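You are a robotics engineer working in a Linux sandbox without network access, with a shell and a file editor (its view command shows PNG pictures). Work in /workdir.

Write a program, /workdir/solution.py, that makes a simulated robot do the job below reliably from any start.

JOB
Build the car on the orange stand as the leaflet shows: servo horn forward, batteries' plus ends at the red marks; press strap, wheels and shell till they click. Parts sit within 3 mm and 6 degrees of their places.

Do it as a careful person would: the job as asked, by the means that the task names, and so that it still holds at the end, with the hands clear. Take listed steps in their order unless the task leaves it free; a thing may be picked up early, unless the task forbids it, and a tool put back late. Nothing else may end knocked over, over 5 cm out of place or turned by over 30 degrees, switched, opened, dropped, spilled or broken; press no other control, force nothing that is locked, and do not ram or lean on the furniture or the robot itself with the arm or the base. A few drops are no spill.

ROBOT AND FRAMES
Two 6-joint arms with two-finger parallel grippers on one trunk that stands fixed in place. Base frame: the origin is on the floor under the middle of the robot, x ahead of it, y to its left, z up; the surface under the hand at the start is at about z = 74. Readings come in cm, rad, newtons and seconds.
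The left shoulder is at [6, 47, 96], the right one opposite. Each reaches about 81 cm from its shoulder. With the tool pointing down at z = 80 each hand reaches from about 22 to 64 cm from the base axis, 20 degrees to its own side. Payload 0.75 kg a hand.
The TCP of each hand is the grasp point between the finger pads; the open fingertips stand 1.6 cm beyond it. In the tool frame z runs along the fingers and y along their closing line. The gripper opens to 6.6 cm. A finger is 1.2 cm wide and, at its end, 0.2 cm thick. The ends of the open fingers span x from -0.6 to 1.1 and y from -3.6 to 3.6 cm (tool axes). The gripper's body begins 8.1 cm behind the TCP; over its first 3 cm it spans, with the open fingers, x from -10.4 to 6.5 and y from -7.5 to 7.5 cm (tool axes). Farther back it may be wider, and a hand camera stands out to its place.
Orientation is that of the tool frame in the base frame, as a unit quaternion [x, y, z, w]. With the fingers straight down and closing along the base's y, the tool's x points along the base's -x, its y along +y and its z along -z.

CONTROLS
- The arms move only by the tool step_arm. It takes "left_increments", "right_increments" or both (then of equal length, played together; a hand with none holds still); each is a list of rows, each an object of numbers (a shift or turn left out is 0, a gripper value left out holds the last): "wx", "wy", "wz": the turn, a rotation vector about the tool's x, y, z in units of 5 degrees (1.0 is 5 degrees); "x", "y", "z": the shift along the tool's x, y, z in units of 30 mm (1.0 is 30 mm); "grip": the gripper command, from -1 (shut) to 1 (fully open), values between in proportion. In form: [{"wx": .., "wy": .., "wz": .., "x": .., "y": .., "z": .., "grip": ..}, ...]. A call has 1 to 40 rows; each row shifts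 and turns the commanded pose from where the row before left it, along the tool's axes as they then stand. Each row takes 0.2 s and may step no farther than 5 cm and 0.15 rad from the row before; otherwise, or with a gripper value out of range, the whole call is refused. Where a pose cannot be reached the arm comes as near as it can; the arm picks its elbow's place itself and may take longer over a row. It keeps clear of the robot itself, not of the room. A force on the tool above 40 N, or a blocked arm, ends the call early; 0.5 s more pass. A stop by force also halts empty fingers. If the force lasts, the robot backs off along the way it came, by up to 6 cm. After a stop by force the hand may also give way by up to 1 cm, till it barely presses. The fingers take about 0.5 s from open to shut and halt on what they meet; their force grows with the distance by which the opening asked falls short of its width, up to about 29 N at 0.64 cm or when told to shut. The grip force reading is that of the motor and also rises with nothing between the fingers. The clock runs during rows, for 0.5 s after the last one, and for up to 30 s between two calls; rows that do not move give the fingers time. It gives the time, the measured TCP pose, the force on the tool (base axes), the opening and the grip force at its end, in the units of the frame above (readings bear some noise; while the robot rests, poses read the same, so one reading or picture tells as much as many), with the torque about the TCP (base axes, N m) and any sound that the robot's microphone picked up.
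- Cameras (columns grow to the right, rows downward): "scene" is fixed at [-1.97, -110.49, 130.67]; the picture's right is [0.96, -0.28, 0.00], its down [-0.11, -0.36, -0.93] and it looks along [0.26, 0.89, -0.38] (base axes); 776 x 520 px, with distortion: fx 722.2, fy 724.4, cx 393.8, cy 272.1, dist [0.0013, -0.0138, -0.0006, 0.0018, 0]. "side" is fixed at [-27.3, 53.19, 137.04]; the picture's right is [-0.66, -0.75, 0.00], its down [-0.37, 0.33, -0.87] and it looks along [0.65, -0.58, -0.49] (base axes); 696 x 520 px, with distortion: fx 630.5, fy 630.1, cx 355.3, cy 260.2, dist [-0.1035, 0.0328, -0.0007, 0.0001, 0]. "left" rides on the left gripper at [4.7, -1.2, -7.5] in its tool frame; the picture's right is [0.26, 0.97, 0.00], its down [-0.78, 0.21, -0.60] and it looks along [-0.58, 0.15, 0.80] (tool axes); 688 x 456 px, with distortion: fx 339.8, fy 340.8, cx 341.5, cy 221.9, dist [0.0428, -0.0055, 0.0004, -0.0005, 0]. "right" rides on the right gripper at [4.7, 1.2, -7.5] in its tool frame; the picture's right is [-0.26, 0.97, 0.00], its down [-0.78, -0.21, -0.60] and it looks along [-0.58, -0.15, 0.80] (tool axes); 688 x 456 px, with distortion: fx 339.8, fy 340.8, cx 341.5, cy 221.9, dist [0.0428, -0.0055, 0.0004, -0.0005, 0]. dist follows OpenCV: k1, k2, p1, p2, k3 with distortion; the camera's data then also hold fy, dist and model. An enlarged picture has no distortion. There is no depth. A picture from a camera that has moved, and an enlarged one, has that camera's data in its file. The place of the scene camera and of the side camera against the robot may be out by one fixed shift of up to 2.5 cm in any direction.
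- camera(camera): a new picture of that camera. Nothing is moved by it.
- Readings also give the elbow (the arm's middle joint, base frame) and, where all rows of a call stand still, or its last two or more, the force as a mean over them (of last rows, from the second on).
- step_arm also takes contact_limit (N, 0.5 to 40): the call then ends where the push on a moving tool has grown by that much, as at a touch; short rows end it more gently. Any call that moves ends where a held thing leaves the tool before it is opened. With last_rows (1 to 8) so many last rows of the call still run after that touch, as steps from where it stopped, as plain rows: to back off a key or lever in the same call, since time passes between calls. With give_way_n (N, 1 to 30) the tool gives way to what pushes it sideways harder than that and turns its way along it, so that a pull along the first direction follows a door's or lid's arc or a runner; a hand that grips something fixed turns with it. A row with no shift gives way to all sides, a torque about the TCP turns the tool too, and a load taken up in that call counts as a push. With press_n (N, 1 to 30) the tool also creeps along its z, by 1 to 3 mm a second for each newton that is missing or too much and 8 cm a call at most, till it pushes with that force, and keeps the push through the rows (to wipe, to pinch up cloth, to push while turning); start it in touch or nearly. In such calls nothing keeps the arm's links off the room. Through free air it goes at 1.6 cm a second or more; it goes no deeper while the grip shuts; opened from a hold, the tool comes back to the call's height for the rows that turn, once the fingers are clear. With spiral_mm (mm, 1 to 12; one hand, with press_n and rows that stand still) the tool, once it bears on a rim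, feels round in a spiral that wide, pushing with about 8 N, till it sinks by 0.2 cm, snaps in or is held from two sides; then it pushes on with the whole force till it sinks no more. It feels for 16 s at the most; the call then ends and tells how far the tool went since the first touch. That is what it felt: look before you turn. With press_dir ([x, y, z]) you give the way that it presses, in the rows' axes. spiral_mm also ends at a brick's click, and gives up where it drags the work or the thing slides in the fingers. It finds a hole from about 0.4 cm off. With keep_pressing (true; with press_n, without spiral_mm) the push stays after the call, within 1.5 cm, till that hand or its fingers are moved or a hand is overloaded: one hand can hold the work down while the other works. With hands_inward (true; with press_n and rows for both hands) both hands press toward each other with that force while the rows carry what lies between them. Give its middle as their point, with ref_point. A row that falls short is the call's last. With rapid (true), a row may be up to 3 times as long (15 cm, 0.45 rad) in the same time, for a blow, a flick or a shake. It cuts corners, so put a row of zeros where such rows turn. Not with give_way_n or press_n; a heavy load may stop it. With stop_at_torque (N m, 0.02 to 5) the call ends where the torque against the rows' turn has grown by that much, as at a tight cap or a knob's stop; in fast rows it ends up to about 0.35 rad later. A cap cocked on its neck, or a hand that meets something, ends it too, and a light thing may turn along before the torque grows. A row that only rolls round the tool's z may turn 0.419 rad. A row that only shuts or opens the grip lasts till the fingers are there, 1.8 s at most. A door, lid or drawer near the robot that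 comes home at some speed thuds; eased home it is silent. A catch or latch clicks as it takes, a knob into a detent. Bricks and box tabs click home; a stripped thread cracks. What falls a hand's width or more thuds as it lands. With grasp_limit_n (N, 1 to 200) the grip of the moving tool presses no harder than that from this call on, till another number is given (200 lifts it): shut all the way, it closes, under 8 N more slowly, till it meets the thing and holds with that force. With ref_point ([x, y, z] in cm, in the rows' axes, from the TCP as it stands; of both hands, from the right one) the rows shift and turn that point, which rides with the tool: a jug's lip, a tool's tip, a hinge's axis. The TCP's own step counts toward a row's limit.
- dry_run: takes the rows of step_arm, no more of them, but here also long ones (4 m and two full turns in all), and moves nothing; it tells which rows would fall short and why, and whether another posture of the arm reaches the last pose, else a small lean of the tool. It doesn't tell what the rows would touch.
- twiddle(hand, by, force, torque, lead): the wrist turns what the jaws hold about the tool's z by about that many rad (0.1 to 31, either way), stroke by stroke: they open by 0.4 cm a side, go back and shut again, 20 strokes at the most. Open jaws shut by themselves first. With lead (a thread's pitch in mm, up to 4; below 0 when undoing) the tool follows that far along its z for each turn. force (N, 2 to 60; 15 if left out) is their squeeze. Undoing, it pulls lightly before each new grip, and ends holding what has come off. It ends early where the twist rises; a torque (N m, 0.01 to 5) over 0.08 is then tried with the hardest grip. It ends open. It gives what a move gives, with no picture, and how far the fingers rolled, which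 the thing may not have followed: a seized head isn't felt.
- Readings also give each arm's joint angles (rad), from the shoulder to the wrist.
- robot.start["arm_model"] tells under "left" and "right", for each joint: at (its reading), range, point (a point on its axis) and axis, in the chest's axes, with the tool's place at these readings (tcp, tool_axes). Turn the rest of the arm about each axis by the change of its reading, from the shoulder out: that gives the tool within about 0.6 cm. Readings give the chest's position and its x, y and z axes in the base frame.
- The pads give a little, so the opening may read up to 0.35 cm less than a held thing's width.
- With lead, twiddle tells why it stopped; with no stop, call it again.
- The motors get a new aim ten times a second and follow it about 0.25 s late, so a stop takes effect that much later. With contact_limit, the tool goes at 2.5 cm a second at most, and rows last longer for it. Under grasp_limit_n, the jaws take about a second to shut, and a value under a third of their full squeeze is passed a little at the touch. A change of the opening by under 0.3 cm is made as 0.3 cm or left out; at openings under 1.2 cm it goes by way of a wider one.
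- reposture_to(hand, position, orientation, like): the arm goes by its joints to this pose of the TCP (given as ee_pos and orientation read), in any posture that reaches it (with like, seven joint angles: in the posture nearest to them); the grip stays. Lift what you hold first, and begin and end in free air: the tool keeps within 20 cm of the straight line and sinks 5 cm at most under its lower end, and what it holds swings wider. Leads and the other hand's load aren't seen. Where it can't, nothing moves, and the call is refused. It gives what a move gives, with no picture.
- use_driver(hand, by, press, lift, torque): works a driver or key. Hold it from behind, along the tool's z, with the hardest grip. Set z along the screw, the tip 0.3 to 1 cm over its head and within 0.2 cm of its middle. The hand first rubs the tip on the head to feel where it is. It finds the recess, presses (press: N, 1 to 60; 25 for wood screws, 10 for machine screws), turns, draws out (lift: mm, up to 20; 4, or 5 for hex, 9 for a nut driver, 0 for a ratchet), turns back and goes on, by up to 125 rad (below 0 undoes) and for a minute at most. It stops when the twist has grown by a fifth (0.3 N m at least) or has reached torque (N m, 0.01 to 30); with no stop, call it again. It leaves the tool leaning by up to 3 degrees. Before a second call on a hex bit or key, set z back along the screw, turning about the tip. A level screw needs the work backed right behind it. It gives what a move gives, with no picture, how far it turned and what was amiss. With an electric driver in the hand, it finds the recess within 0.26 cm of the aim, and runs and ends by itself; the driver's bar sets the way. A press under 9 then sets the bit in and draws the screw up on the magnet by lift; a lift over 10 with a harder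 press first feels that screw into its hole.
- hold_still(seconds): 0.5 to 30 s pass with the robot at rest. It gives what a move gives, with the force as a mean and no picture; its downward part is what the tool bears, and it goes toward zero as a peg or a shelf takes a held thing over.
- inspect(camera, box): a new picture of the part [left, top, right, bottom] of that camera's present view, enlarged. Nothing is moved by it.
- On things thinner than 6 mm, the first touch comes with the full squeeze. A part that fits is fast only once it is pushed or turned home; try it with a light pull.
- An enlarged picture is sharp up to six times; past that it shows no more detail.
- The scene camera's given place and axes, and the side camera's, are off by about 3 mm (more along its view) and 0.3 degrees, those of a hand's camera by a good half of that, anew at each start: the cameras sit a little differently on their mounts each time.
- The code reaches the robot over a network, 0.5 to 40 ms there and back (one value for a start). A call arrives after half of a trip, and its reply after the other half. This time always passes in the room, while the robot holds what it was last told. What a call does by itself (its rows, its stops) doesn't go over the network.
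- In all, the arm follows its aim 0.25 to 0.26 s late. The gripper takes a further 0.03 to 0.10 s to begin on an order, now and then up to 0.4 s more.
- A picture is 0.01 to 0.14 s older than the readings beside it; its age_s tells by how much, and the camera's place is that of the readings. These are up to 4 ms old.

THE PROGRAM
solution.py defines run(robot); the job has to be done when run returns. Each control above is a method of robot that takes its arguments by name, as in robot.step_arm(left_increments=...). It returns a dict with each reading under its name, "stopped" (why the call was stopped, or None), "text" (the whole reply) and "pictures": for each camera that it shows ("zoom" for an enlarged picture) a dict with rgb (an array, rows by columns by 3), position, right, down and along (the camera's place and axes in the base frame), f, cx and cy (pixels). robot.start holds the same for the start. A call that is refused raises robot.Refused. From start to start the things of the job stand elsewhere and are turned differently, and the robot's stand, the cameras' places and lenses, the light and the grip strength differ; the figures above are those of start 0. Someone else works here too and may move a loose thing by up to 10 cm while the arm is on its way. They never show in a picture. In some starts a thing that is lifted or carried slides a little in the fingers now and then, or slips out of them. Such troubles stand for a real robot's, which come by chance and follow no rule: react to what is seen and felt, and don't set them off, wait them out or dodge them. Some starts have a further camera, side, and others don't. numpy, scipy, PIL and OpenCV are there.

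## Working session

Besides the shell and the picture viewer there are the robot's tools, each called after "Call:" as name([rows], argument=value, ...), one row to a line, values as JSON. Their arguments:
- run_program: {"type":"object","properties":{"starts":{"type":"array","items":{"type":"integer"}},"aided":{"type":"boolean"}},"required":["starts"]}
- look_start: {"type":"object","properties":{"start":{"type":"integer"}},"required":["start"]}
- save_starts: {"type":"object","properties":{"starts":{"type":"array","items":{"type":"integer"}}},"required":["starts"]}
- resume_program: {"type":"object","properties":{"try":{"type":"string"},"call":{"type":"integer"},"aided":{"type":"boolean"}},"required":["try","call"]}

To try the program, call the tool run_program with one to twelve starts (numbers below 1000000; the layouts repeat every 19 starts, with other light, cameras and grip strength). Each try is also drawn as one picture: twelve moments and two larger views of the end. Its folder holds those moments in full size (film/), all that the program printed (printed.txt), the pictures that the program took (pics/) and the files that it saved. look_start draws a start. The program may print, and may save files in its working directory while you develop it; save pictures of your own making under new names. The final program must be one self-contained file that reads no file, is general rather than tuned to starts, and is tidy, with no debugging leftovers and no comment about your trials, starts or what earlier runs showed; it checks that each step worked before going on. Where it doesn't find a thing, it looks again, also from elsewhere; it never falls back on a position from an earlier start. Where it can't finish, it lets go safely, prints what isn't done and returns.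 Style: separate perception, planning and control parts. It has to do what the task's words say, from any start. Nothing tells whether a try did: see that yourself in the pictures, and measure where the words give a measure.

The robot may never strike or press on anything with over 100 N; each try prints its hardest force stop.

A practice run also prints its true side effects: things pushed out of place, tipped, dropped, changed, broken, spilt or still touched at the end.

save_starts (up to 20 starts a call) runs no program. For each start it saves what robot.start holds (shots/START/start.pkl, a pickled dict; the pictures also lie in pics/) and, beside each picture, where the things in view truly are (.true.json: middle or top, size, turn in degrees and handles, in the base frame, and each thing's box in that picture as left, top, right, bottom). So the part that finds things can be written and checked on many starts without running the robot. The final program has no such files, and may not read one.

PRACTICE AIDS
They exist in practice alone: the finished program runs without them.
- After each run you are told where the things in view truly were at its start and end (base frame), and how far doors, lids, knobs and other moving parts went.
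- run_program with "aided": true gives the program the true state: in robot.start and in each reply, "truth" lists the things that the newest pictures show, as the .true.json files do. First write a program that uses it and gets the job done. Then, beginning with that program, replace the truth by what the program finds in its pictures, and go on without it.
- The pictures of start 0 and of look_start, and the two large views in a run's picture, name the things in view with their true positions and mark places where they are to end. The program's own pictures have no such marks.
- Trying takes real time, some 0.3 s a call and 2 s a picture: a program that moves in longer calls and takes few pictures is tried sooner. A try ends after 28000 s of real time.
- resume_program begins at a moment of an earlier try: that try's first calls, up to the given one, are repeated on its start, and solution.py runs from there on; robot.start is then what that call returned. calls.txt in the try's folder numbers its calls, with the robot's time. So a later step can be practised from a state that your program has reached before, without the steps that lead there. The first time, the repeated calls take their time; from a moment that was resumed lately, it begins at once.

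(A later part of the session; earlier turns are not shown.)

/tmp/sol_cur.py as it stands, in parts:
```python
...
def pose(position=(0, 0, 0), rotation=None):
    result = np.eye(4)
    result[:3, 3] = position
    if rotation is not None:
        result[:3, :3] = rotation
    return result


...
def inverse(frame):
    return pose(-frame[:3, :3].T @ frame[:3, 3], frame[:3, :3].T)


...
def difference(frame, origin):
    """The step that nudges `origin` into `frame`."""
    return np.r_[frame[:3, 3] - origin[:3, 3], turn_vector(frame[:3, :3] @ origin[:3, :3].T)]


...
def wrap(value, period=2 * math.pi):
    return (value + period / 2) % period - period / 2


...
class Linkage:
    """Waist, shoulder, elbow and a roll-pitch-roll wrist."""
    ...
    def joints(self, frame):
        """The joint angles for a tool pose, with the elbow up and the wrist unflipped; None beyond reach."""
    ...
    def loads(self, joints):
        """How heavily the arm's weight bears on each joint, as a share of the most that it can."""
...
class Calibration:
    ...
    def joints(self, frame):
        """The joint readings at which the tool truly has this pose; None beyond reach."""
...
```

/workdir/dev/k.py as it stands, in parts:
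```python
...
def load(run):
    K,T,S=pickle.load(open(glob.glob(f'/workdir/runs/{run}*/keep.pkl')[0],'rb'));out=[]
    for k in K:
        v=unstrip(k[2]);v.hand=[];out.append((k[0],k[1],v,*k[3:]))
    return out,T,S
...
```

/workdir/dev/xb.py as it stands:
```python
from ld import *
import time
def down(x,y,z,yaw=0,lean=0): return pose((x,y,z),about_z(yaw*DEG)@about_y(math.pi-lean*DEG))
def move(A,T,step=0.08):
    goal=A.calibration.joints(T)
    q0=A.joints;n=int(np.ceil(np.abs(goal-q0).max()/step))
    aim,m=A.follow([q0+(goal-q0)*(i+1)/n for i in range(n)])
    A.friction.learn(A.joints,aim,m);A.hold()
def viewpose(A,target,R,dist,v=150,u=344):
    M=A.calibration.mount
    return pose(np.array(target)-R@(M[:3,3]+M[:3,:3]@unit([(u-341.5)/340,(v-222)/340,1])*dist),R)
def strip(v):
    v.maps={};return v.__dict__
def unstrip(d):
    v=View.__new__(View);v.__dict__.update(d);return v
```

```bash
cd /workdir; cat src/50_arm.py src/60_job.py dev/x1.py dev/ld.py dev/k.py
```

```text
# ======================================================================================
# Control: one arm
# ======================================================================================

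STILL = {"x": 0.0}


def grip_row(width):
    return {"grip": float(np.clip(2 * width / FULL_OPENING - 1, -1, 1))}


class Interrupted(Exception):
    """A move ended early."""


class Friction:
    """Each joint rests within a band round its aim; the band's middle and width are learnt as it moves."""
    PRIOR = DEG * np.array([[0, 0, 0.13, 0], [0, 1.7, 0.5, 0.85], [0, 0.35, 0.15, 0.22],
                            [0, 0, 0.12, 0], [0, 0, 0.12, 0], [0, 0, 0.12, 0]])
    SPREADS = DEG * np.array([[0.02, 0.01, 0.1, 0.01], [0.3, 0.6, 0.2, 0.4], [0.15, 0.25, 0.1, 0.15],
                              [0.05, 0.1, 0.1, 0.05], [0.05, 0.1, 0.1, 0.05], [0.02, 0.01, 0.1, 0.01]])

    def __init__(self, linkage):
        self.linkage = linkage
        self.values = self.PRIOR.copy()
        self.covariances = np.array([np.diag(s ** 2) for s in self.SPREADS])

    def terms(self, joints, drive):
        loads = self.linkage.loads(joints)
        return np.c_[np.ones(6), loads, -drive, -drive * np.abs(loads)]

    def aim(self, joints, drive):
        """The aim that leaves the joints here when they move with this sign (0 holds them)."""
        return joints - (self.terms(joints, drive) * self.values).sum(1)

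    def learn(self, joints, aim, moved):
        drive = np.sign(moved)
        surprise = self.aim(joints, drive) - aim
        for joint, terms in enumerate(self.terms(joints, drive)):
            if abs(moved[joint]) > 0.3 * DEG and abs(surprise[joint]) < 1.5 * DEG:
                spread = self.covariances[joint] @ terms
                gain = spread / (terms @ spread + (0.2 * DEG) ** 2)
                self.values[joint] += gain * surprise[joint]
                self.covariances[joint] += np.diag(0.001 * self.SPREADS[joint] ** 2) - np.outer(gain, spread)


class Arm:
    def __init__(self, robot, side):
        start = robot.start
        self.robot, self.side = robot, side
        self.sign = 1 if side == "left" else -1
        chest = pose(start["chest position"], Rotation.from_matrix(np.transpose(start["chest axes"])).as_matrix())
        self.linkage = Linkage(start["arm_model"][side], chest)
        self.friction = Friction(self.linkage)
        self.sounds = []
        self.read(start)
        self.aim = self.reading
        seat = inverse(self.reading) @ View(start["pictures"][side]).stated
        self.calibration = Calibration(self.linkage, seat, inverse(FINGERTIPS) @ seat)

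    def read(self, reply):
        self.reply = reply
        self.reading = pose(reply[self.side + "_ee_pos"], Rotation.from_quat(reply[self.side + "_orientation"]).as_matrix())
        self.joints = self.linkage.joints(self.reading)
        self.opening = reply[self.side + "_grip_width"]

    @property
    def tool(self):
        return self.calibration.tool(self.joints)

    def rows_to(self, aim, pace=3.0):
        """Rows that take the commanded pose to this aim, at `pace` cm a row at most."""
        step = difference(self.linkage.tool(aim), self.aim)
        count = max(1, math.ceil(max(np.linalg.norm(step[:3]) / pace, np.linalg.norm(step[3:]) / min(0.14, 0.1 * pace))))
        rows = []
        for _ in range(count):
            local = (step.reshape(2, 3) / count) @ self.aim[:3, :3]
            rows.append(dict(zip(("x", "y", "z", "wx", "wy", "wz"), np.r_[local[0] / 3, local[1] / (5 * DEG)].tolist())))
            self.aim = nudged(self.aim, step / count)
        return rows

    def play(self, rows, **options):
        for first in range(0, len(rows), 40):
            self.read(self.robot.step_arm(**{self.side + "_increments": rows[first:first + 40]}, **options))
            TRACE.append((self.side, rows[first:first + 40], options, {k: v for k, v in self.reply.items() if k not in ("pictures", "truth")}, self.aim, self.tool))  #D
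            if self.reply["stopped"]:
                self.aim = self.reading
                raise Interrupted(self.reply["stopped"])

    def follow(self, path, pace=2.5, opening=None):
        """Moves through a list of postures, leading each joint by its friction, and rests at the last."""
        rows, last = [], self.joints
        for joints in path:
            moved, last = joints - last, joints
            aim = self.friction.aim(joints, np.clip(moved / (0.1 * DEG), -1, 1))
            rows += self.rows_to(aim, pace)
        if rows:
            if opening is not None:
                rows[0].update(grip_row(opening))
            self.play(rows + [STILL] * 3 + self.rows_to(self.friction.aim(last, np.zeros(6))))
            self.friction.learn(self.joints, aim, moved)

    def hold(self):
        self.play(self.rows_to(self.friction.aim(self.joints, np.zeros(6))))

    def sync(self):
        """Sets the aim outright, which is needed wherever the robot may have changed it."""
        self.aim = self.linkage.tool(self.friction.aim(self.joints, np.zeros(6)))
        self.read(self.robot.reposture_to(hand=self.side, position=self.aim[:3, 3].tolist(),
                                          orientation=Rotation.from_matrix(self.aim[:3, :3]).as_quat().tolist()))

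    def nudge(self, miss, bias):
        """One step of closed-loop creeping. Inside its friction band a joint creeps the faster, the nearer its edge."""
        weights = np.r_[[1 / 0.02] * 3, [1 / (0.6 * DEG)] * 3]
        jacobian = self.calibration.motion(self.joints) * weights[:, None]
        step = np.linalg.solve(jacobian.T @ jacobian + np.eye(6) / (0.4 * DEG) ** 2, jacobian.T @ (miss * weights))
        drive = np.sign(step) * np.interp(np.abs(step) / DEG, (0, 0.12, 0.4), (0, 0.6, 1))
        push = self.rows_to(self.friction.aim(self.joints + step, np.clip(drive + bias, -1, 1)))
        self.play(push + [STILL] * 3)
        bias += 0.08 * drive

    def creep(self, target, tolerance, tries=14):
        """Creeps until the tool is this near the target, along each of the world's axes."""
        bias = np.zeros(6)
        for _ in range(tries):
            miss = difference(target, self.tool)
            if (np.abs(miss[:3]) < tolerance).all() and np.abs(miss[3:]).max() < 1.0 * DEG:
                break
            self.nudge(miss, bias)
        self.hold()
        return difference(target, self.tool)

    def press(self, direction, force, rows=4, **options):
        """Pushes along a direction of the world, with the friction already taken up, and rests where it got to."""
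        here = self.tool
        step = self.calibration.joints(shifted(here, 0.1 * direction)) - self.calibration.joints(here)
        self.play(self.rows_to(self.friction.aim(self.joints, 0.8 * np.clip(step / (0.02 * DEG), -1, 1))))
        way = unit((self.linkage.tool(self.joints + step) - self.reading)[:3, 3]) @ self.aim[:3, :3]
        try:
            self.play([STILL] * rows, press_n=force, press_dir=way.tolist(), **options)
        finally:
            print("  press", force, options, "moved", difference(self.tool, here) / np.r_[1, 1, 1, DEG, DEG, DEG], self.reply[self.side + "_force"], [l for l in self.reply["text"].split("\n") if not l.startswith(("left", "right", "chest"))], [(k, v) for k, v in self.reply.items() if not k.startswith(("left", "right", "chest")) and k not in ("t", "text", "pictures", "truth")])  #D
            self.sync()

    def set_opening(self, width, **options):
        self.play([grip_row(width)], **options)

    def look(self, *spots):
        """The hand camera's picture, then an enlarged one of each set of world points."""
        joints = self.joints
        views = [View(self.robot.camera(camera=self.side)["pictures"][self.side], self.calibration.camera(joints))]
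        seen = camera_from_grid(views[0], views[0].frame)
        if seen is not None:
            expected = self.calibration.expected(joints, seen)
            seen[:2, 3] = expected + wrap(seen[:2, 3] - expected, GRID)
            self.calibration.learn(joints, seen)
            views[0].frame = seen
        views[0].mat = mat_colour(views[0])
        views[0].hand = [(Shape(finger_solids(self.opening), -0.08), views[0].frame @ inverse(self.calibration.mount))]
        return views + [self.zoom(views[0], points) for points in spots]

    def zoom(self, wide, points):
        view = View(self.robot.inspect(camera=self.side, box=wide.box_round(points))["pictures"]["zoom"], wide.frame)
        view.mat, view.hand = wide.mat, wide.hand
        return view


# ======================================================================================
# Control: the job
# ======================================================================================

class Setback(Exception):
    """Something did not go as planned; the step can be tried again."""


def pointing_down(position, yaw=0.0, lean=0.0):
    return pose(position, about_z(yaw) @ about_y(math.pi - lean))


class Workshop:
    """Both arms with what they know of the table. One arm works while the other is parked."""

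    def __init__(self, robot):
        self.arms = self.right, self.left = Arm(robot, "right"), Arm(robot, "left")
        self.scene = Scene()
        self.active = None

    # ---- moving

    def use(self, arm):
        if self.active is not arm:
            if self.active is not None:
                self.park(self.active)
                arm.read(self.active.reply)
            self.active = arm
            arm.sync()

    def park(self, arm):
        self.travel(arm, pointing_down((30, arm.sign * 46, 97)))

    def travel(self, arm, goal, load=None, opening=None):
        """Goes to a tool pose round everything known; `load` is the part in the hand."""
        self.use(arm)
        points = hand_points(max(arm.opening, opening or 0))
        if load is not None:
            points = np.vstack([points, carry(load.held, load.kind.shape.corners[::3])])
        path = route(arm, arm.tool, goal, points, self.scene.obstacles(load))
        if path is None:
            raise Setback("there is no clear way for the hand")
        arm.follow(path, opening=opening)

    def vantage(self, arm, spot, distances=(28, 32, 24)):
        """A tool pose from which the camera sees the spot ahead of the fingers; None if the arm has none."""
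        sight = arm.calibration.mount @ np.r_[unit((0, -0.4, 1)), 0]
        options = []
        for distance, lean, yaw in itertools.product(distances, (0, 12, 24, 36, 48), (0, -25, -50, 25)):
            tool = pointing_down(spot, arm.sign * yaw * DEG, lean * DEG)
            tool = tool @ pose(-arm.calibration.mount[:3, 3] - distance * sight[:3])
            options.append((strain(arm, tool) + abs(yaw) / 25 + abs(distance - distances[0]) / 4, tool))
        for cost, tool in sorted(options, key=lambda option: option[0]):
            if cost < np.inf and tool[2, 3] > 86 and room(carry(tool, hand_points(FULL_OPENING)), 3.0, self.scene.obstacles()) > 0:
                return tool
        return None

    def look_at(self, arm, spot, *details):
        tool = self.vantage(arm, np.asarray(spot, float))
        if tool is None:
            return None
        self.travel(arm, tool, opening=FULL_OPENING)
        return arm.look(*details)

    # ---- getting to know the table

    def survey(self):
        for arm in self.arms:
            arm.sync()
        for arm in self.arms:
            arm.look()
            arm.follow(between(arm.joints, arm.calibration.joints(pointing_down((33, arm.sign * 34, 98)))))
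            self.measure_fingers(arm)
        self.active = self.left
        views = self.find_stand(self.right) + self.find_stand(self.left)
        self.scene.fixtures.append((LEAFLET, find_leaflet(views, self.scene.stand)))
        print("leaflet", (inverse(self.scene.stand) @ self.scene.fixtures[-1][1])[:2, 3], round(yaw_of(self.scene.fixtures[-1][1]) / DEG, 1))  #D
        for view in views[::-1]:
            self.scene.note_racks(view)
        self.search([step.kind for step in STEPS])

    def measure_fingers(self, arm):
        tips = [carry(arm.tool, list(itertools.product((-1.4, 1.1), sided(side, 3, 4.2), (-1.8, 0.4)))) for side in (-1, 1)]
        zooms = arm.look(*tips)[1:]
        for view in zooms:
            view.frame, view.hand = arm.calibration.mount, []
        mount, score = find_fingers(zooms, arm.opening)
        print("fingers", arm.side, difference(mount, arm.calibration.mount)[:3], round(score, 2))  #D
        if score > 0.5:
            arm.calibration.mount = mount

    def find_stand(self, arm):
        """Finds the stand, or, if the other arm has, makes this arm's count of the grid agree with it."""
        views, scene = [], self.scene
        known = scene.stand
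        spot = None if known is None else known[:3, 3]
        for y in (-12, -25, 0, 12, 25):
            if spot is None:
                self.travel(arm, pointing_down((34, y - 4, 98), lean=8 * DEG))
                views += arm.look()
                spot = next(iter(blobs(views[-1], "orange", TABLE_Z + 0.5, (6, 200), [])), None)
        for offset in ((-2, 5), (-2, 12), (-5, 0), (1, 8), (-5, 16)):
            if spot is None:
                break
            scene.fixtures.append((LEAFLET_ZONE, pose((*spot[:2], TABLE_Z))))
            new = self.look_at(arm, (spot[0] + offset[0], spot[1] + arm.sign * offset[1], TABLE_Z + 3))
            scene.fixtures.pop()
            if new is None:
                continue
            views += new
            spots = blobs(new[0], "orange", TABLE_Z + 0.5, (3, 200), [])
            if not spots:
                continue
            spot = np.mean([s for s in spots if np.linalg.norm(s - spots[0]) < 12], axis=0)
            seen = recognise(new, STAND, np.r_[spot[:2], TABLE_Z], [pose(CHASSIS_HEIGHT * Z)], [], finalists=4)
            zoom = arm.zoom(new[0], carry(seen.frame, STAND.corners))
            seen = Sighting([zoom], STAND, seen.frame, stiffness((1, 1, 0.03), (0.1 * DEG, 0.1 * DEG, 3 * DEG)), [], 0.2)
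            print("stand", arm.side, seen.frame[:3, 3], round(yaw_of(seen.frame) / DEG, 1), "%.2f %.2f %.2f" % (seen.edges, seen.colours, seen.visible))  #D
            if seen.edges > 0.55 and seen.colours > 0.5 and seen.visible > 0.5:
                if known is None:
                    scene.stand = seen.frame
                else:
                    shift = GRID * np.round((known - seen.frame)[:3, 3] / GRID)
                    arm.calibration.origin += shift
                    for view in views:
                        view.frame, view.hand = shifted(view.frame, shift), [(s, shifted(f, shift)) for s, f in view.hand]
                return views
        raise Setback("the stand is not to be seen")

    def identify(self, arm, wide, kind, spot, part=None):
        """Takes a close look at a spot; returns the pose of the part there, or None if it is no such part."""
        floor = self.scene.floor(spot)
        zoom = arm.zoom(wide, np.r_[spot[:2], floor[2] + 1] + 1.5 * kind.shape.radius * np.vstack([np.eye(3), -np.eye(3)]) * (1, 1, 0.5))
        obstacles = self.scene.obstacles(part)
        if part is not None and part.cradled:
            seen = Sighting([zoom], kind.shape, part.frame, stiffness((0.1, 0.1, 0.03), 1.5 * DEG), obstacles, 0.2)
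        else:
            seen = recognise([zoom], kind.shape, floor, kind.rests[:1], obstacles)
            if seen.merit < 1.3 and len(kind.rests) > 1:
                seen = max(seen, recognise([zoom], kind.shape, floor, kind.rests[1:], obstacles, finalists=5), key=lambda s: s.merit)
        print("   see", kind.name, seen.frame[:3, 3], round(yaw_of(seen.frame) / DEG), round(seen.frame[2, 2], 1), "%.2f %.2f %.2f" % (seen.edges, seen.colours, seen.visible))  #D
        KEEP.append(("identify", kind.name, zoom, seen.frame, spot))  #D
        if seen.edges < 0.55 or seen.colours < 0.3 or seen.visible < 0.6:
            return None
        return spokes_up_front(zoom, seen.frame) if kind is WHEELS else seen.frame

    def notice(self, arm, wide, kinds):
        """Adds to the scene the parts of these kinds that a view shows."""
        self.scene.note_racks(wide)
        for kind in (SHELLS, STRAPS, SERVOS, MOTORS, BATTERIES) + (WHEELS,) * (len(self.scene.racks) == 3):
            for spot in self.scene.spots(wide, kind)[:6] if kind in kinds and self.scene.missing(kind) else []:
                if self.scene.missing(kind) and not hidden(wide, spot[None], [(p.kind.shape, p.frame) for p in self.scene.parts], 0.3)[0]:
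                    frame = self.identify(arm, wide, kind, spot)
                    if frame is not None:
                        self.scene.parts.append(Part(kind, frame))

    def search(self, kinds):
        """Looks over the table, from place to place, until all parts of these kinds are found."""
        for place in ((-4, 14), (4, 30), (-4, -16), (3, -12), (-12, -4), (-12, 22), (8, 14), (8, 40), (-4, -32), (-10, 38), (10, -30)):
            if not any(self.scene.missing(kind) for kind in kinds):
                return
            spot = carry(self.scene.stand, (*place, -CHASSIS_HEIGHT))
            arm = self.left if spot[1] > -3 else self.right
            views = self.look_at(arm, spot)
            if views is not None:
                self.notice(arm, views[0], kinds)


    # ---- taking a part

    def check_source(self, move):
        """Looks at the part from just above it. True if it lies near enough to where the move expects it."""
        arm, part, scene = move.arm, move.part, self.scene
        wide = arm.look()[0]
        frame = self.identify(arm, wide, part.kind, carry(part.frame, part.kind.shape.middle), part)
        if frame is None:
            scene.parts.remove(part)
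            self.notice(arm, wide, [part.kind])
            return False
        part.frame = frame
        source = min(frame @ part.kind.twins, key=lambda twin: np.linalg.norm(difference(twin, move.source)[3:]))
        change = difference(source, move.source)
        move.source = source
        return np.linalg.norm(change[:3]) < 1.0 and np.linalg.norm(change[3:]) < 12 * DEG

    def pick(self, move):
        arm, part, grip = move.arm, move.part, move.grip
        self.travel(arm, move.source @ grip.frame @ pose(-3.5 * Z), opening=FULL_OPENING)
        if not self.check_source(move):
            raise Setback(f"the {part.kind.name} is not where it was")
        tool, obstacles = move.source @ grip.frame, self.scene.obstacles(part)
        spare = next((s for s in (1.8, 1.3) if hand_room(tool, grip.width + s + 0.2, obstacles) > 0), 0.8)
        above = tool @ pose(-2.5 * Z)
        self.slide(arm, above, opening=grip.width + spare)
        self.slide(arm, tool @ pose(-0.4 * Z))
        miss = arm.creep(tool, 0.05)
        arm.set_opening(0)
        print("  grasp", miss[:3], "opening", arm.opening, grip.width, arm.reply[arm.side + "_gripper_force"])  #D
        if not -0.45 < arm.opening - grip.width < 0.2:
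            arm.set_opening(grip.width + spare)
            self.slide(arm, tool @ pose(-3.5 * Z))
            raise Setback(f"the fingers missed the {part.kind.name}")
        offset = difference(inverse(arm.tool) @ move.source, inverse(grip.frame)) * (1, 0, 1, 0, 1, 0)
        part.held = nudged(inverse(grip.frame), offset)
        self.slide(arm, raised_pose(arm, arm.tool, 2.2))

    def slide(self, arm, goal, pace=1.0, opening=None):
        path = straight(arm, arm.tool, goal)
        if path is None:
            raise Setback("the hand cannot reach")
        arm.follow(path, pace, opening)

    # ---- putting it down

    def check_hold(self, arm, part, wide):
        """Measures how the part lies in the hand."""
        tool = wide.frame @ inverse(arm.calibration.mount)
        frame = tool @ part.held
        zoom = arm.zoom(wide, carry(frame, 1.5 * part.kind.shape.corners))
        prior = stiffness((0.2, 0.04, 0.1), np.array([1, 8, 1.5]) * DEG, tool[:3, :3])
        seen = Sighting([zoom], part.kind.shape, frame, prior, [], 0.3)
        KEEP.append(("hold", part.kind.name, zoom, seen.frame, frame))  #D
        change = difference(inverse(tool) @ seen.frame, part.held)
        print("  hold", change[:3], change[3:] / DEG, "%.2f %.2f %.2f" % (seen.edges, seen.colours, seen.visible))  #D
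        part.held = inverse(tool) @ seen.frame
        part.frame = seen.frame
        return zoom

    def stand_as_seen(self, views):
        """The stand's pose by this arm's present view, which cancels the error in the camera's place."""
        scene = self.scene
        prior = stiffness((0.15, 0.15, 0.03), np.array([0.05, 0.05, 0.3]) * DEG)
        frame, score = fit_shape(views, STAND, scene.stand, prior, [(p.kind.shape, p.frame) for p in scene.parts], 0.15)
        print("  stand", difference(frame, scene.stand)[:3], round(yaw_of(frame) / DEG, 2), round(score, 2))  #D
        return frame if score > 0.4 else scene.stand

    def set_down(self, move):
        arm, part = move.arm, move.part
        tool = move.target @ inverse(part.held)
        self.travel(arm, raised_pose(arm, tool, 2.0), part)
        self.check_hold(arm, part, arm.look()[0])
        tool = move.target @ inverse(part.held)
        self.slide(arm, shifted(tool, 0.4 * Z))
        arm.creep(shifted(tool, 0.03 * Z), np.array([0.3, 0.3, 0.06]))
        part.frame = arm.tool @ part.held
        arm.set_opening(move.grip.width + 0.8)
        self.slide(arm, arm.tool @ pose(-3.0 * Z))

    def bring(self, move):
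        """Carries the part to just short of its seat; returns the tool's pose for the seat."""
        arm, part, step = move.arm, move.part, move.step
        entry = self.scene.stand[:3, :3] @ step.entry
        place = inverse(self.scene.stand) @ move.target
        hover = shifted(move.target @ inverse(part.held), (part.kind.lead + 0.45) * entry)
        self.travel(arm, raised_pose(arm, hover, 1.5), part)
        self.slide(arm, hover)
        wide = arm.look()[0]
        zoom = self.check_hold(arm, part, wide)
        return self.stand_as_seen([wide, zoom]) @ place @ inverse(part.held), entry

    def insert(self, arm, goal, entry, lead):
        """Creeps along the entry line, going on only while the tool is on it. Returns what is left to go."""
        bias, lefts = np.zeros(6), []
        for _ in range(45):
            miss = difference(goal, arm.tool)
            left = -miss[:3] @ entry
            aside = miss[:3] + left * entry
            off = np.linalg.norm(aside)
            print("    ins %.2f" % left, aside, miss[3:] / DEG, arm.reply[arm.side + "_force"]) if VERBOSE else 0  #D
            lefts.append(left if off < 0.08 else np.inf)
            if left < 0.03 or (len(lefts) > 5 and max(lefts[-5:]) - min(lefts[-5:]) < 0.03):
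                break
            advance = np.interp(off, (0.035, 0.09), (0.2, 0.0)) if left < lead + 0.2 else min(0.2, left - lead - 0.1)
            arm.nudge(np.r_[aside - min(advance, left + 0.02) * entry, miss[3:]], bias)
        arm.hold()
        print("  insert left %.2f" % left, aside, len(lefts))  #D
        return left


from xb import *
import traceback,ld
def dump(W):
    pickle.dump(([(k[0],k[1],{**k[2].__dict__,'maps':{},'hand':[f for s,f in k[2].hand]},*k[3:]) for k in KEEP],TRACE,W.scene.stand),open('keep.pkl','wb'))
def run(robot):
    W=Workshop(robot);t=time.time()
    try:
        W.survey()
        for step in STEPS:
            for k in range(3):
                m=plan_move(W.scene,step,W.arms,W.active);print('##',step.title,m.arm.side,m.step is not None,m.target[:3,3],round(time.time()-t),'call',len(TRACE))
                try: W.pick(m)
                except Setback as e: print(e);continue
                if m.step is None: W.set_down(m);continue
                a=m.arm;goal,entry=W.bring(m)
                left=W.insert(a,goal,entry,step.kind.lead)
                try:
                    if left>0.1: a.press(-entry,10,spiral_mm=2)
                    if step.kind.clicks: a.press(-entry,25,rows=15)
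                except Interrupted as e: print('INT',e)
                print('  left',difference(goal,a.tool)[:3],a.opening)
                a.set_opening(m.grip.width+0.3)
                W.slide(a,raised_pose(a,a.tool,3),opening=None);a.set_opening(6.6)
                m.part.frame=W.scene.stand@step.seat;m.part.step=step
                v=a.look(carry(m.part.frame,1.5*step.kind.shape.corners))
                s=Sighting(v[1:],step.kind.shape,m.part.frame,stiffness(.2,5*DEG),W.scene.obstacles(m.part),.3);print('  seated',difference(s.frame,m.part.frame)/np.r_[1,1,1,DEG,DEG,DEG],round(s.edges,2),round(s.colours,2))
                KEEP.append(('seat',step.kind.name,v[1],s.frame))
                break
    except Exception: traceback.print_exc(file=sys.stdout)
    dump(W)
    print(('.'*99+'\n')*0,'time',round(time.time()-t),W.active.reply['t'],'missing',[k.name for k in {s.kind for s in STEPS} if W.scene.missing(k)])
import glob,pickle,sys
_src=''.join(open(f).read() for f in sorted(glob.glob('/workdir/src/*.py')))
open('/tmp/sol_cur.py','w').write(_src)
exec(compile(_src,'/tmp/sol_cur.py','exec'))
np.set_printoptions(suppress=True,linewidth=220,precision=2)
from calib import *
from xb import unstrip
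SH=dict(motor=MOTOR,strap=STRAP,servo=SERVO,battery=BATTERY,wheel=WHEEL,shell=SHELL)
def load(run):
    K,T,S=pickle.load(open(glob.glob(f'/workdir/runs/{run}*/keep.pkl')[0],'rb'));out=[]
    for k in K:
        v=unstrip(k[2]);v.hand=[];out.append((k[0],k[1],v,*k[3:]))
    return out,T,S
if __name__=='__main__':
    K,T,S=load(sys.argv[1]);sel=eval('K['+sys.argv[2]+']') if ':' in sys.argv[2] else [k for k in K if k[0] in sys.argv[2] and (len(sys.argv)<4 or k[1] in sys.argv[3])]
    ims=[]
    for k in sel:
        im=draw(k[2],[(SH[k[1]],k[3])],gain=1.3);cv2.putText(im,f'{[id(x) for x in K].index(id(k))} {k[0]} {k[1]}',(5,25),0,0.9,(0,255,255),2);ims.append(im)
    c=2 if len(ims)<=4 else 3 if len(ims)<=9 else 4
    tile(ims,c,sc={2:.9,3:.7,4:.55}[c])
```

```bash
cd /workdir/dev; python k.py 017_start17 seat; ls ../runs/017_start17 ../runs/017_start17/film; grep -n "press" ../runs/017_start17/printed.txt | cut -c1-700
```

```text
../runs/017_start17:
calls.txt
film
film.png
keep.pkl
pics
printed.txt
solution.py

../runs/017_start17/film:
00_0s.png
01_44s.png
02_92s.png
03_131s.png
04_186s.png
05_260s.png
06_323s.png
07_454s.png
08_627s.png
09_772s.png
10_904s.png
11_1004s.png
33:  press 10 {'spiral_mm': 2} moved [-0.01  0.04 -0.39  0.33  0.23  0.14] [5.7, -10.0, 4.3] ['t: 219.8', 'the left tool went since the first touch: [-0.01, 0.02, -0.06]', 'heard: snap', 'stopped in row 4 (left hand): it sank and bears again, or is held from two sides; the commanded pose is now the measured one'] [('stopped', 'stopped in row 4 (left hand): it sank and bears again, or is held from two sides; the commanded pose is now the measured one'), ('the left tool went since the first touch', [-0.01, 0.02, -0.06]), ('heard', 'snap'), ('stopped in row 4 (left hand)', 'it sank and bears again,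 or is held from two sides; the commanded pose is now the measured one')]
67:  press 10 {'spiral_mm': 2} moved [ 0.05  0.03 -0.59  1.19 -1.54 -0.76] [12.9, 9.5, 16.5] ['t: 525.4', 'the right tool went since the first touch: [-0.13, -0.05, -0.03]'] [('stopped', None), ('the right tool went since the first touch', [-0.13, -0.05, -0.03])]
85:  press 10 {'spiral_mm': 2} moved [-0.02  0.14  0.05 -1.64  0.79 -0.63] [1.7, 3.3, 1.9] ['t: 658.7', 'the right tool went since the first touch: [0.0, 0.13, 0.02]', 'heard: snap', 'stops so far: 1, the hardest at 40 N', 'stopped in row 4 (right hand): the force on the tool passed its limit at 40 N (the readings are from after the stop); the commanded pose is now the measured one'] [('stopped', 'stopped in row 4 (right hand): the force on the tool passed its limit at 40 N (the readings are from after the stop); the commanded pose is now the measured one'), ('the right tool went since the first touch', [0.0, 0.13, 0.02]), ('heard', 'snap'), ('stops so far', '1, the hardest at 40 N'), ('stop
96:  press 10 {'spiral_mm': 2} moved [ 0.06  0.43 -0.13 -1.56  0.84 -0.54] [4.7, 7.9, 2.9] ['t: 757.1', 'the right tool went since the first touch: [0.01, 0.02, -0.03]', 'stops so far: 2, the hardest at 40 N', 'stopped in row 4 (right hand): the force on the tool passed its limit at 40 N (the readings are from after the stop); the commanded pose is now the measured one'] [('stopped', 'stopped in row 4 (right hand): the force on the tool passed its limit at 40 N (the readings are from after the stop); the commanded pose is now the measured one'), ('the right tool went since the first touch', [0.01, 0.02, -0.03]), ('stops so far', '2, the hardest at 40 N'), ('stopped in row 4 (right hand)', 't
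107:  press 10 {'spiral_mm': 2} moved [-0.   -0.12  0.01  2.13  0.85  1.02] [1.5, -4.0, 3.6] ['t: 858.1', 'the left tool went since the first touch: [-0.03, -0.14, -0.01]', 'heard: snap', 'stops so far: 3, the hardest at 40 N', 'stopped in row 4 (left hand): the force on the tool passed its limit at 40 N (the readings are from after the stop); the commanded pose is now the measured one'] [('stopped', 'stopped in row 4 (left hand): the force on the tool passed its limit at 40 N (the readings are from after the stop); the commanded pose is now the measured one'), ('the left tool went since the first touch', [-0.03, -0.14, -0.01]), ('heard', 'snap'), ('stops so far', '3, the hardest at 40 N'), 
118:  press 10 {'spiral_mm': 2} moved [ 0.09 -0.19  0.07  1.27  0.5   0.36] [15.2, -19.6, 4.7] ['t: 941.3', 'stops so far: 4, the hardest at 40 N', 'stopped in row 4 (left hand): the force on the tool passed its limit at 40 N (the readings are from after the stop); the commanded pose is now the measured one'] [('stopped', 'stopped in row 4 (left hand): the force on the tool passed its limit at 40 N (the readings are from after the stop); the commanded pose is now the measured one'), ('stops so far', '4, the hardest at 40 N'), ('stopped in row 4 (left hand)', 'the force on the tool passed its limit at 40 N (the readings are from after the stop); the commanded pose is now the measured one')]
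128:  press 25 {} moved [ 0.03 -0.   -0.25 -0.22 -0.35  0.1 ] [-7.3, 8.3, 28.1] ['t: 1000.0', 'heard: snap', 'stops so far: 4, the hardest at 40 N'] [('stopped', None), ('heard', 'snap'), ('stops so far', '4, the hardest at 40 N')]
```

View /workdir/dev/s.png

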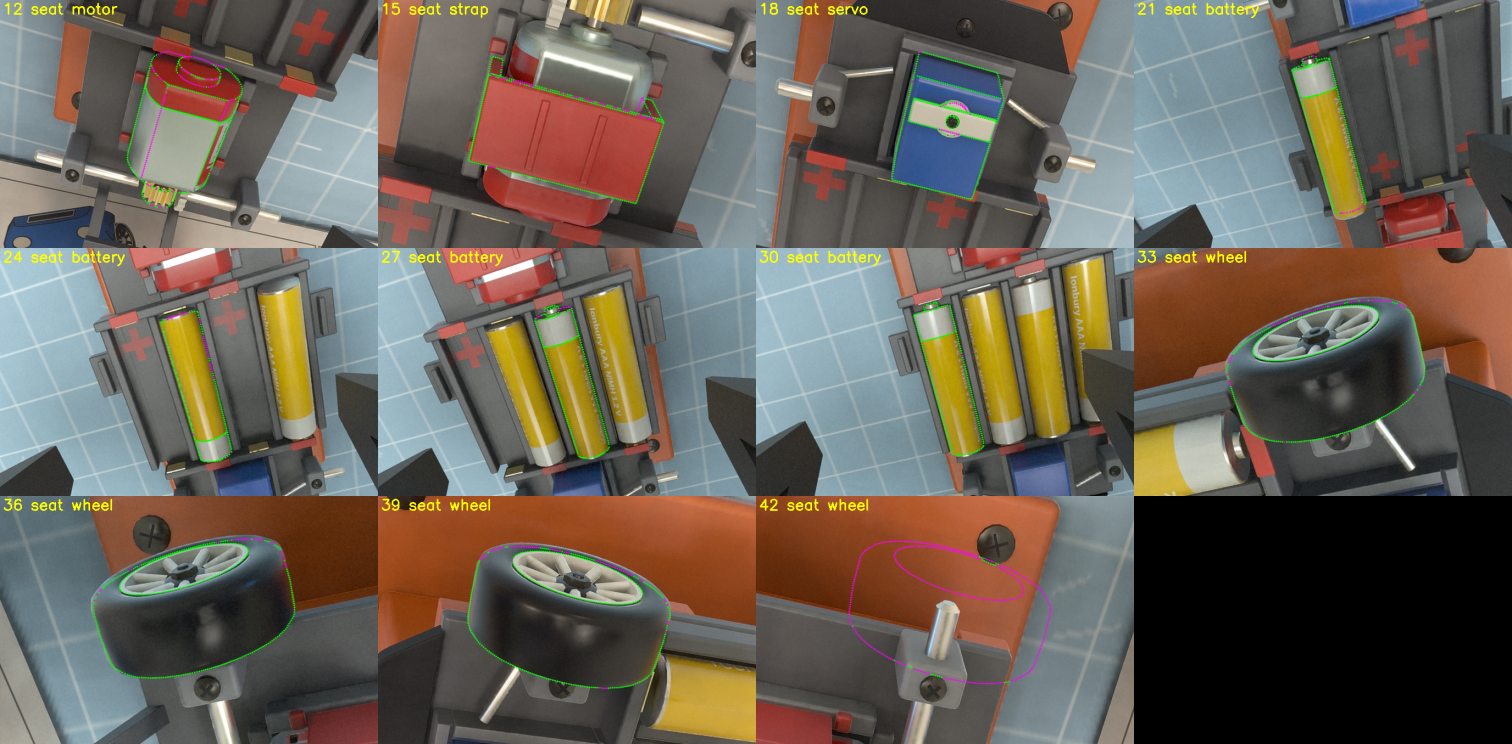

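```bash
cd /workdir/dev; cat > tr.py <<'E'
from k import *
K,T,S=load(sys.argv[1]);a,b=int(sys.argv[2]),int(sys.argv[3])
Si=inverse(S)
for i in range(a,min(b,len(T))):
    side,rows,opt,r,aim,tool=T[i]
    L=Si@tool
    rd=pose(r[side+'_ee_pos'],Rotation.from_quat(r[side+'_orientation']).as_matrix())
    print(i,side[0],len(rows),'t%.0f'%r['t'],L[:3,3].round(2),'z',L[:3,2].round(2),'aim-rd',(difference(aim,rd)/np.r_[1,1,1,DEG,DEG,DEG]).round(1),'F',r[side+'_force'],r[side+'_grip_width'],opt or '',r.get('heard',''),(r['stopped'] or '')[:0])
E
python tr.py 017_start17 494 543
```

```text
494 l 19 t883 [4.85 4.19 2.03] z [ 0.13  0.   -0.99] aim-rd [ 0.3 -0.5  1.9 -1.7 -1.3  0. ] F [-11.3, 14.1, -2.8] 2.37   
495 l 8 t885 [4.89 4.18 0.65] z [ 0.13  0.01 -0.99] aim-rd [ 0.3 -0.5  1.8 -1.8 -1.3  0. ] F [-10.8, 13.8, -2.1] 2.37   
496 l 4 t886 [4.84 3.97 0.69] z [ 0.14  0.   -0.99] aim-rd [ 0.3 -0.4  1.2 -1.1 -0.8 -0.1] F [-13.5, 16.2, 0.4] 2.37   
497 l 4 t888 [4.78 3.67 0.87] z [ 0.14 -0.   -0.99] aim-rd [ 0.3 -0.4  0.8 -0.9 -0.8 -0.1] F [-15.1, 19.9, 1.3] 2.37   
498 l 4 t889 [4.76 3.67 0.71] z [ 0.14 -0.   -0.99] aim-rd [ 0.3 -0.4  0.7 -0.8 -0.8 -0. ] F [-10.2, 14.0, 2.9] 2.37   
499 l 4 t890 [4.78 3.65 0.71] z [ 0.14 -0.   -0.99] aim-rd [ 0.3 -0.4  0.9 -0.8 -0.8  0. ] F [-7.8, 9.6, 1.7] 2.37   
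500 l 4 t891 [4.79 3.64 0.71] z [ 0.14 -0.   -0.99] aim-rd [ 0.3 -0.4  0.8 -0.8 -0.8 -0. ] F [-10.2, 12.1, 1.4] 2.37   
501 l 4 t893 [4.8  3.62 0.71] z [ 0.14 -0.   -0.99] aim-rd [ 0.3 -0.4  0.8 -0.7 -0.7 -0. ] F [-9.6, 11.6, 2.7] 2.37   
502 l 4 t894 [4.83 3.63 0.72] z [ 0.14 -0.   -0.99] aim-rd [ 0.3 -0.4  0.7 -0.8 -0.6 -0. ] F [-8.6, 11.2, 2.7] 2.37   
503 l 4 t895 [4.84 3.62 0.68] z [ 0.14 -0.   -0.99] aim-rd [ 0.2 -0.3  0.8 -0.6 -0.6  0. ] F [-4.3, 5.7, 3.6] 2.37   
504 l 4 t897 [4.85 3.61 0.68] z [ 0.14 -0.   -0.99] aim-rd [ 0.2 -0.4  0.8 -0.6 -0.7 -0. ] F [-11.0, 14.4, 2.4] 2.37   
505 l 4 t898 [4.86 3.59 0.68] z [ 0.14 -0.   -0.99] aim-rd [ 0.2 -0.4  0.8 -0.7 -0.7 -0. ] F [-10.9, 13.3, 2.1] 2.37   
506 l 4 t899 [4.87 3.58 0.68] z [ 0.14 -0.   -0.99] aim-rd [ 0.2 -0.4  0.8 -0.6 -0.6 -0. ] F [-7.2, 10.7, 2.7] 2.37   
507 l 4 t900 [4.88 3.55 0.67] z [ 0.14 -0.   -0.99] aim-rd [ 0.2 -0.3  0.8 -0.5 -0.6 -0. ] F [-6.0, 7.8, 2.8] 2.37   
508 l 4 t902 [4.84 3.58 0.64] z [ 0.14  0.   -0.99] aim-rd [ 0.2 -0.4  0.8 -0.8 -0.7 -0. ] F [-15.5, 20.4, 1.4] 2.37   
509 l 4 t903 [4.89 3.53 0.64] z [ 0.14  0.   -0.99] aim-rd [ 0.1 -0.5  0.8 -1.  -0.8 -0.1] F [-16.8, 21.4, 1.0] 2.37   
510 l 4 t904 [4.91 3.54 0.75] z [ 0.14  0.01 -0.99] aim-rd [ 0.1 -0.4  0.9 -1.  -0.7 -0. ] F [-15.0, 19.4, 0.2] 2.37   
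511 l 4 t906 [4.9  3.59 0.65] z [ 0.14  0.01 -0.99] aim-rd [ 0.1 -0.4  0.7 -0.6 -0.6 -0.1] F [-11.9, 14.4, 1.4] 2.37   
512 l 4 t907 [4.91 3.53 0.81] z [ 0.13  0.01 -0.99] aim-rd [ 0.1 -0.3  0.8 -0.8 -0.8 -0. ] F [-16.6, 21.1, 0.4] 2.37   
513 l 4 t908 [4.89 3.52 0.72] z [ 0.13  0.02 -0.99] aim-rd [ 0.1 -0.3  0.6 -0.7 -0.6 -0.2] F [-15.3, 21.0, 1.7] 2.39   
514 l 4 t910 [4.87 3.59 0.54] z [ 0.13  0.02 -0.99] aim-rd [ 0.1 -0.3  0.8 -0.8 -0.6 -0.1] F [-15.3, 20.9, 0.7] 2.37   
515 l 4 t911 [4.85 3.52 0.71] z [ 0.12  0.02 -0.99] aim-rd [ 0.2 -0.3  1.6 -1.2 -1.2 -0.1] F [8.9, -10.7, -0.4] 2.37   
516 l 4 t912 [4.8  3.62 0.46] z [ 0.12  0.03 -0.99] aim-rd [ 0.2 -0.4  0.8 -0.6 -0.5 -0.1] F [-16.5, 19.0, 0.1] 2.37   
517 l 4 t914 [4.8  3.63 0.49] z [ 0.12  0.03 -0.99] aim-rd [ 0.3 -0.4  2.  -1.5 -1.4 -0.1] F [-1.9, 1.8, -2.2] 2.37   
518 l 4 t915 [4.8  3.65 0.51] z [ 0.12  0.03 -0.99] aim-rd [ 0.3 -0.5  2.  -1.3 -1.2 -0.1] F [-1.4, 2.4, -1.6] 2.37   
519 l 4 t916 [4.77 3.68 0.53] z [ 0.12  0.03 -0.99] aim-rd [ 0.3 -0.5  2.  -1.5 -1.4 -0.1] F [-3.4, 4.7, -1.9] 2.37   
520 l 4 t918 [4.78 3.67 0.56] z [ 0.12  0.03 -0.99] aim-rd [ 0.4 -0.5  2.  -1.5 -1.4 -0.1] F [-3.3, 3.9, -1.5] 2.37   
521 l 4 t919 [4.81 3.64 0.6 ] z [ 0.12  0.03 -0.99] aim-rd [ 0.3 -0.5  1.7 -1.5 -1.4 -0.1] F [-2.4, 3.7, -0.7] 2.37   
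522 l 4 t920 [4.82 3.52 0.58] z [ 0.12  0.03 -0.99] aim-rd [ 0.3 -0.6  1.1 -1.2 -1.  -0.2] F [-10.6, 14.3, 1.7] 2.37   
523 l 4 t922 [4.89 3.48 0.86] z [ 0.13  0.03 -0.99] aim-rd [ 0.2 -0.6  1.2 -1.4 -1.2 -0.3] F [-15.1, 22.5, -1.0] 2.39   
524 l 4 t923 [4.87 3.45 0.77] z [ 0.13  0.03 -0.99] aim-rd [ 0.1 -0.2  0.5 -0.5 -0.4 -0.2] F [-7.4, 9.7, 3.3] 2.39   
525 l 4 t924 [4.85 3.46 0.75] z [ 0.13  0.03 -0.99] aim-rd [ 0.1 -0.3  0.5 -0.5 -0.5 -0.2] F [-3.8, 6.0, 4.4] 2.39   
526 l 4 t925 [4.83 3.48 0.72] z [ 0.12  0.03 -0.99] aim-rd [ 0.1 -0.3  0.6 -0.7 -0.7 -0.2] F [-12.5, 16.7, 1.8] 2.37   
527 l 4 t927 [4.83 3.48 0.72] z [ 0.12  0.03 -0.99] aim-rd [ 0.1 -0.3  0.5 -0.6 -0.6 -0.2] F [-12.0, 15.4, 3.6] 2.37   
528 l 4 t928 [4.82 3.48 0.7 ] z [ 0.12  0.03 -0.99] aim-rd [ 0.1 -0.3  0.5 -0.5 -0.5 -0.2] F [-7.9, 10.2, 3.2] 2.37   
529 l 4 t929 [4.82 3.48 0.68] z [ 0.12  0.03 -0.99] aim-rd [ 0.2 -0.4  0.6 -0.7 -0.7 -0.4] F [-7.6, 9.5, 4.1] 2.37   
530 l 4 t931 [4.84 3.5  0.69] z [ 0.13  0.03 -0.99] aim-rd [ 0.2 -0.5  0.7 -1.1 -0.7 -0.2] F [-17.7, 23.8, 2.8] 2.37   
531 l 4 t932 [4.85 3.5  0.67] z [ 0.13  0.03 -0.99] aim-rd [ 0.1 -0.4  0.6 -0.8 -0.6 -0.4] F [3.2, -2.9, 5.9] 2.39   
532 l 4 t933 [4.87 3.55 0.64] z [ 0.13  0.03 -0.99] aim-rd [ 0.1 -0.5  0.7 -1.  -0.6 -0.2] F [0.6, 0.7, 5.1] 2.37   
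533 l 4 t935 [4.86 3.56 0.61] z [ 0.13  0.03 -0.99] aim-rd [ 0.1 -0.4  1.  -1.  -0.7 -0.2] F [-1.4, 1.9, 1.6] 2.37   
534 l 4 t936 [4.86 3.56 0.6 ] z [ 0.13  0.03 -0.99] aim-rd [ 0.2 -0.5  1.1 -1.2 -0.8 -0.2] F [0.3, 1.4, 1.3] 2.37   
535 l 4 t937 [4.83 3.55 0.67] z [ 0.13  0.04 -0.99] aim-rd [ 0.2 -0.5  1.1 -1.3 -0.9 -0.4] F [-13.3, 17.7, 0.8] 2.37   
536 l 4 t938 [4.83 3.53 0.67] z [ 0.13  0.04 -0.99] aim-rd [ 0.2 -0.5  0.7 -1.1 -0.8 -0.3] F [-8.3, 12.5, 3.0] 2.37   
537 l 1 t939 [4.75 3.62 0.68] z [ 0.12  0.04 -0.99] aim-rd [ 0.4 -0.5  1.9 -1.8 -1.5 -0. ] F [-5.5, 7.3, -2.4] 2.37   
538 l 1 t940 [4.72 3.61 0.69] z [ 0.12  0.04 -0.99] aim-rd [ 0.2 -0.4  1.  -0.9 -0.9  0.1] F [-7.3, 8.7, 0.8] 2.37   
539 l 4 t941 [4.84 3.43 0.74] z [ 0.11  0.06 -0.99] aim-rd [ 0.1 -0.2  1.  -2.2 -1.2 -0.3] F [15.2, -19.6, 4.7] 2.39 {'press_n': 10, 'press_dir': [-0.9970757038874354, -0.07573393403795466, -0.010218216699200172], 'spiral_mm': 2}  
540 l 1 t943 [4.8  3.46 0.84] z [ 0.11  0.06 -0.99] aim-rd [ 0.4 -0.5  1.8 -1.7 -1.4 -0. ] F [-12.1, 16.5, -3.1] 2.78   
541 l 11 t946 [4.82 3.37 4.05] z [ 0.11  0.06 -0.99] aim-rd [ 0.3 -0.3  1.7 -1.4 -1.2  0.1] F [-12.6, 16.3, -3.6] 2.78   
542 l 1 t947 [4.81 3.34 4.18] z [ 0.11  0.06 -0.99] aim-rd [ 0.3 -0.2  1.6 -1.4 -1.2  0.1] F [-3.5, 4.3, -1.2] 6.58   
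```

View /workdir/runs/017_start17/film/11_1004s.png

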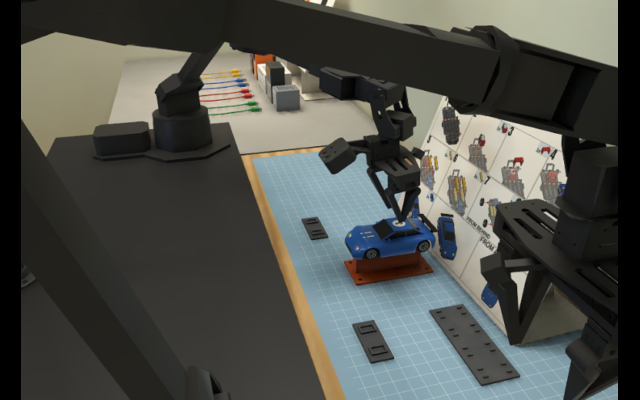

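```bash
cd /workdir/dev; cat > kp.py <<'E'
from k import *
st=pickle.load(open('/workdir/shots/17/start.pkl','rb'))
K,T,S=load(sys.argv[1])
chest=pose(st["chest position"])
for side in ('left','right'):
    L=Linkage(st['arm_model'][side],chest)
    E=[];TAU=[];Q=[]
    for sd,rows,opt,r,aim,tool in T:
        if sd!=side or opt or r['stopped']: continue
        rd=pose(r[side+'_ee_pos'],Rotation.from_quat(r[side+'_orientation']).as_matrix())
        q=L.joints(rd);qa=L.joints(aim)
        if qa is None: continue
        J=np.array([difference(L.tool(q+s),L.tool(q)) for s in 1e-6*np.eye(6)]).T/1e-6
        W=np.r_[np.array(r[side+'_force'])/100,r[side+'_wrist_torque']]
        TAU.append(-J.T@W);E.append(wrap(qa-q));Q.append(L.loads(q))
    E,TAU,Q=map(np.array,(E,TAU,Q))
    print(side,L.lengths,len(E))
    for j in range(6):
        A=np.c_[E[:,j],Q[:,j],np.ones(len(E))];c=np.linalg.lstsq(A,TAU[:,j],rcond=None)[0]
        print(j,'kp,load,const',c,'rms',np.std(A@c-TAU[:,j]).round(3),'tau sd',TAU[:,j].std().round(2),'pct',np.percentile(TAU[:,j],(2,20,50,80,98)),'err deg',np.percentile(E[:,j]/DEG,(2,20,50,80,98)))
import matplotlib
E
python kp.py 017_start17 2>&1 | tail -20
```

```text
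left [30.59 30.01 19.97] 269
0 kp,load,const [14.67  0.   -0.12] rms 0.43 tau sd 0.43 pct [-1.04 -0.5  -0.1   0.21  0.68] err deg [-0.21 -0.13 -0.08  0.02  0.16]
1 kp,load,const [15.56 -0.48  0.3 ] rms 1.676 tau sd 1.69 pct [-3.95 -1.6  -0.37  0.87  3.02] err deg [-2.   -1.48 -0.85 -0.43 -0.15]
2 kp,load,const [58.26 -6.12  3.5 ] rms 2.903 tau sd 3.11 pct [-7.07 -4.28 -0.95  1.36  4.94] err deg [-1.07 -0.57 -0.36 -0.08  0.35]
3 kp,load,const [ 2.93 -0.34  0.  ] rms 0.146 tau sd 0.15 pct [-0.28 -0.1   0.02  0.15  0.36] err deg [-0.19 -0.06  0.02  0.11  0.27]
4 kp,load,const [30.82 -6.29 -0.82] rms 1.982 tau sd 2.08 pct [-5.01 -2.94 -0.75  0.69  3.17] err deg [-0.52 -0.28 -0.08  0.1   0.44]
5 kp,load,const [-0.01  0.   -0.  ] rms 0.033 tau sd 0.03 pct [-0.07 -0.03 -0.    0.02  0.07] err deg [-0.36 -0.13 -0.04  0.07  0.26]
right [30.59 30.   19.97] 297
0 kp,load,const [23.27  0.    0.1 ] rms 0.392 tau sd 0.4 pct [-0.68 -0.18  0.09  0.46  0.93] err deg [-0.16 -0.03  0.05  0.15  0.27]
1 kp,load,const [30.78  2.27 -1.11] rms 1.622 tau sd 1.68 pct [-2.85 -1.44 -0.11  1.45  3.98] err deg [-2.43 -1.75 -1.15 -0.47 -0.2 ]
2 kp,load,const [83.09 -1.37  0.96] rms 2.856 tau sd 2.91 pct [-5.55 -3.22 -0.28  2.46  5.76] err deg [-0.72 -0.42 -0.17 -0.01  0.39]
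3 kp,load,const [4.24 0.1  0.01] rms 0.123 tau sd 0.12 pct [-0.23 -0.09  0.02  0.12  0.31] err deg [-0.32 -0.15 -0.01  0.12  0.25]
4 kp,load,const [ 59.33 -15.66   0.59] rms 1.883 tau sd 1.98 pct [-4.13 -2.19 -0.33  1.21  3.94] err deg [-0.53 -0.3  -0.13  0.07  0.36]
5 kp,load,const [0.02 0.   0.  ] rms 0.031 tau sd 0.03 pct [-0.06 -0.02  0.    0.03  0.07] err deg [-0.23 -0.08  0.1   0.23  0.45]
Traceback (most recent call last):
  File "/workdir/dev/kp.py", line 21, in <module>
    import matplotlib
ModuleNotFoundError: No module named 'matplotlib'
```

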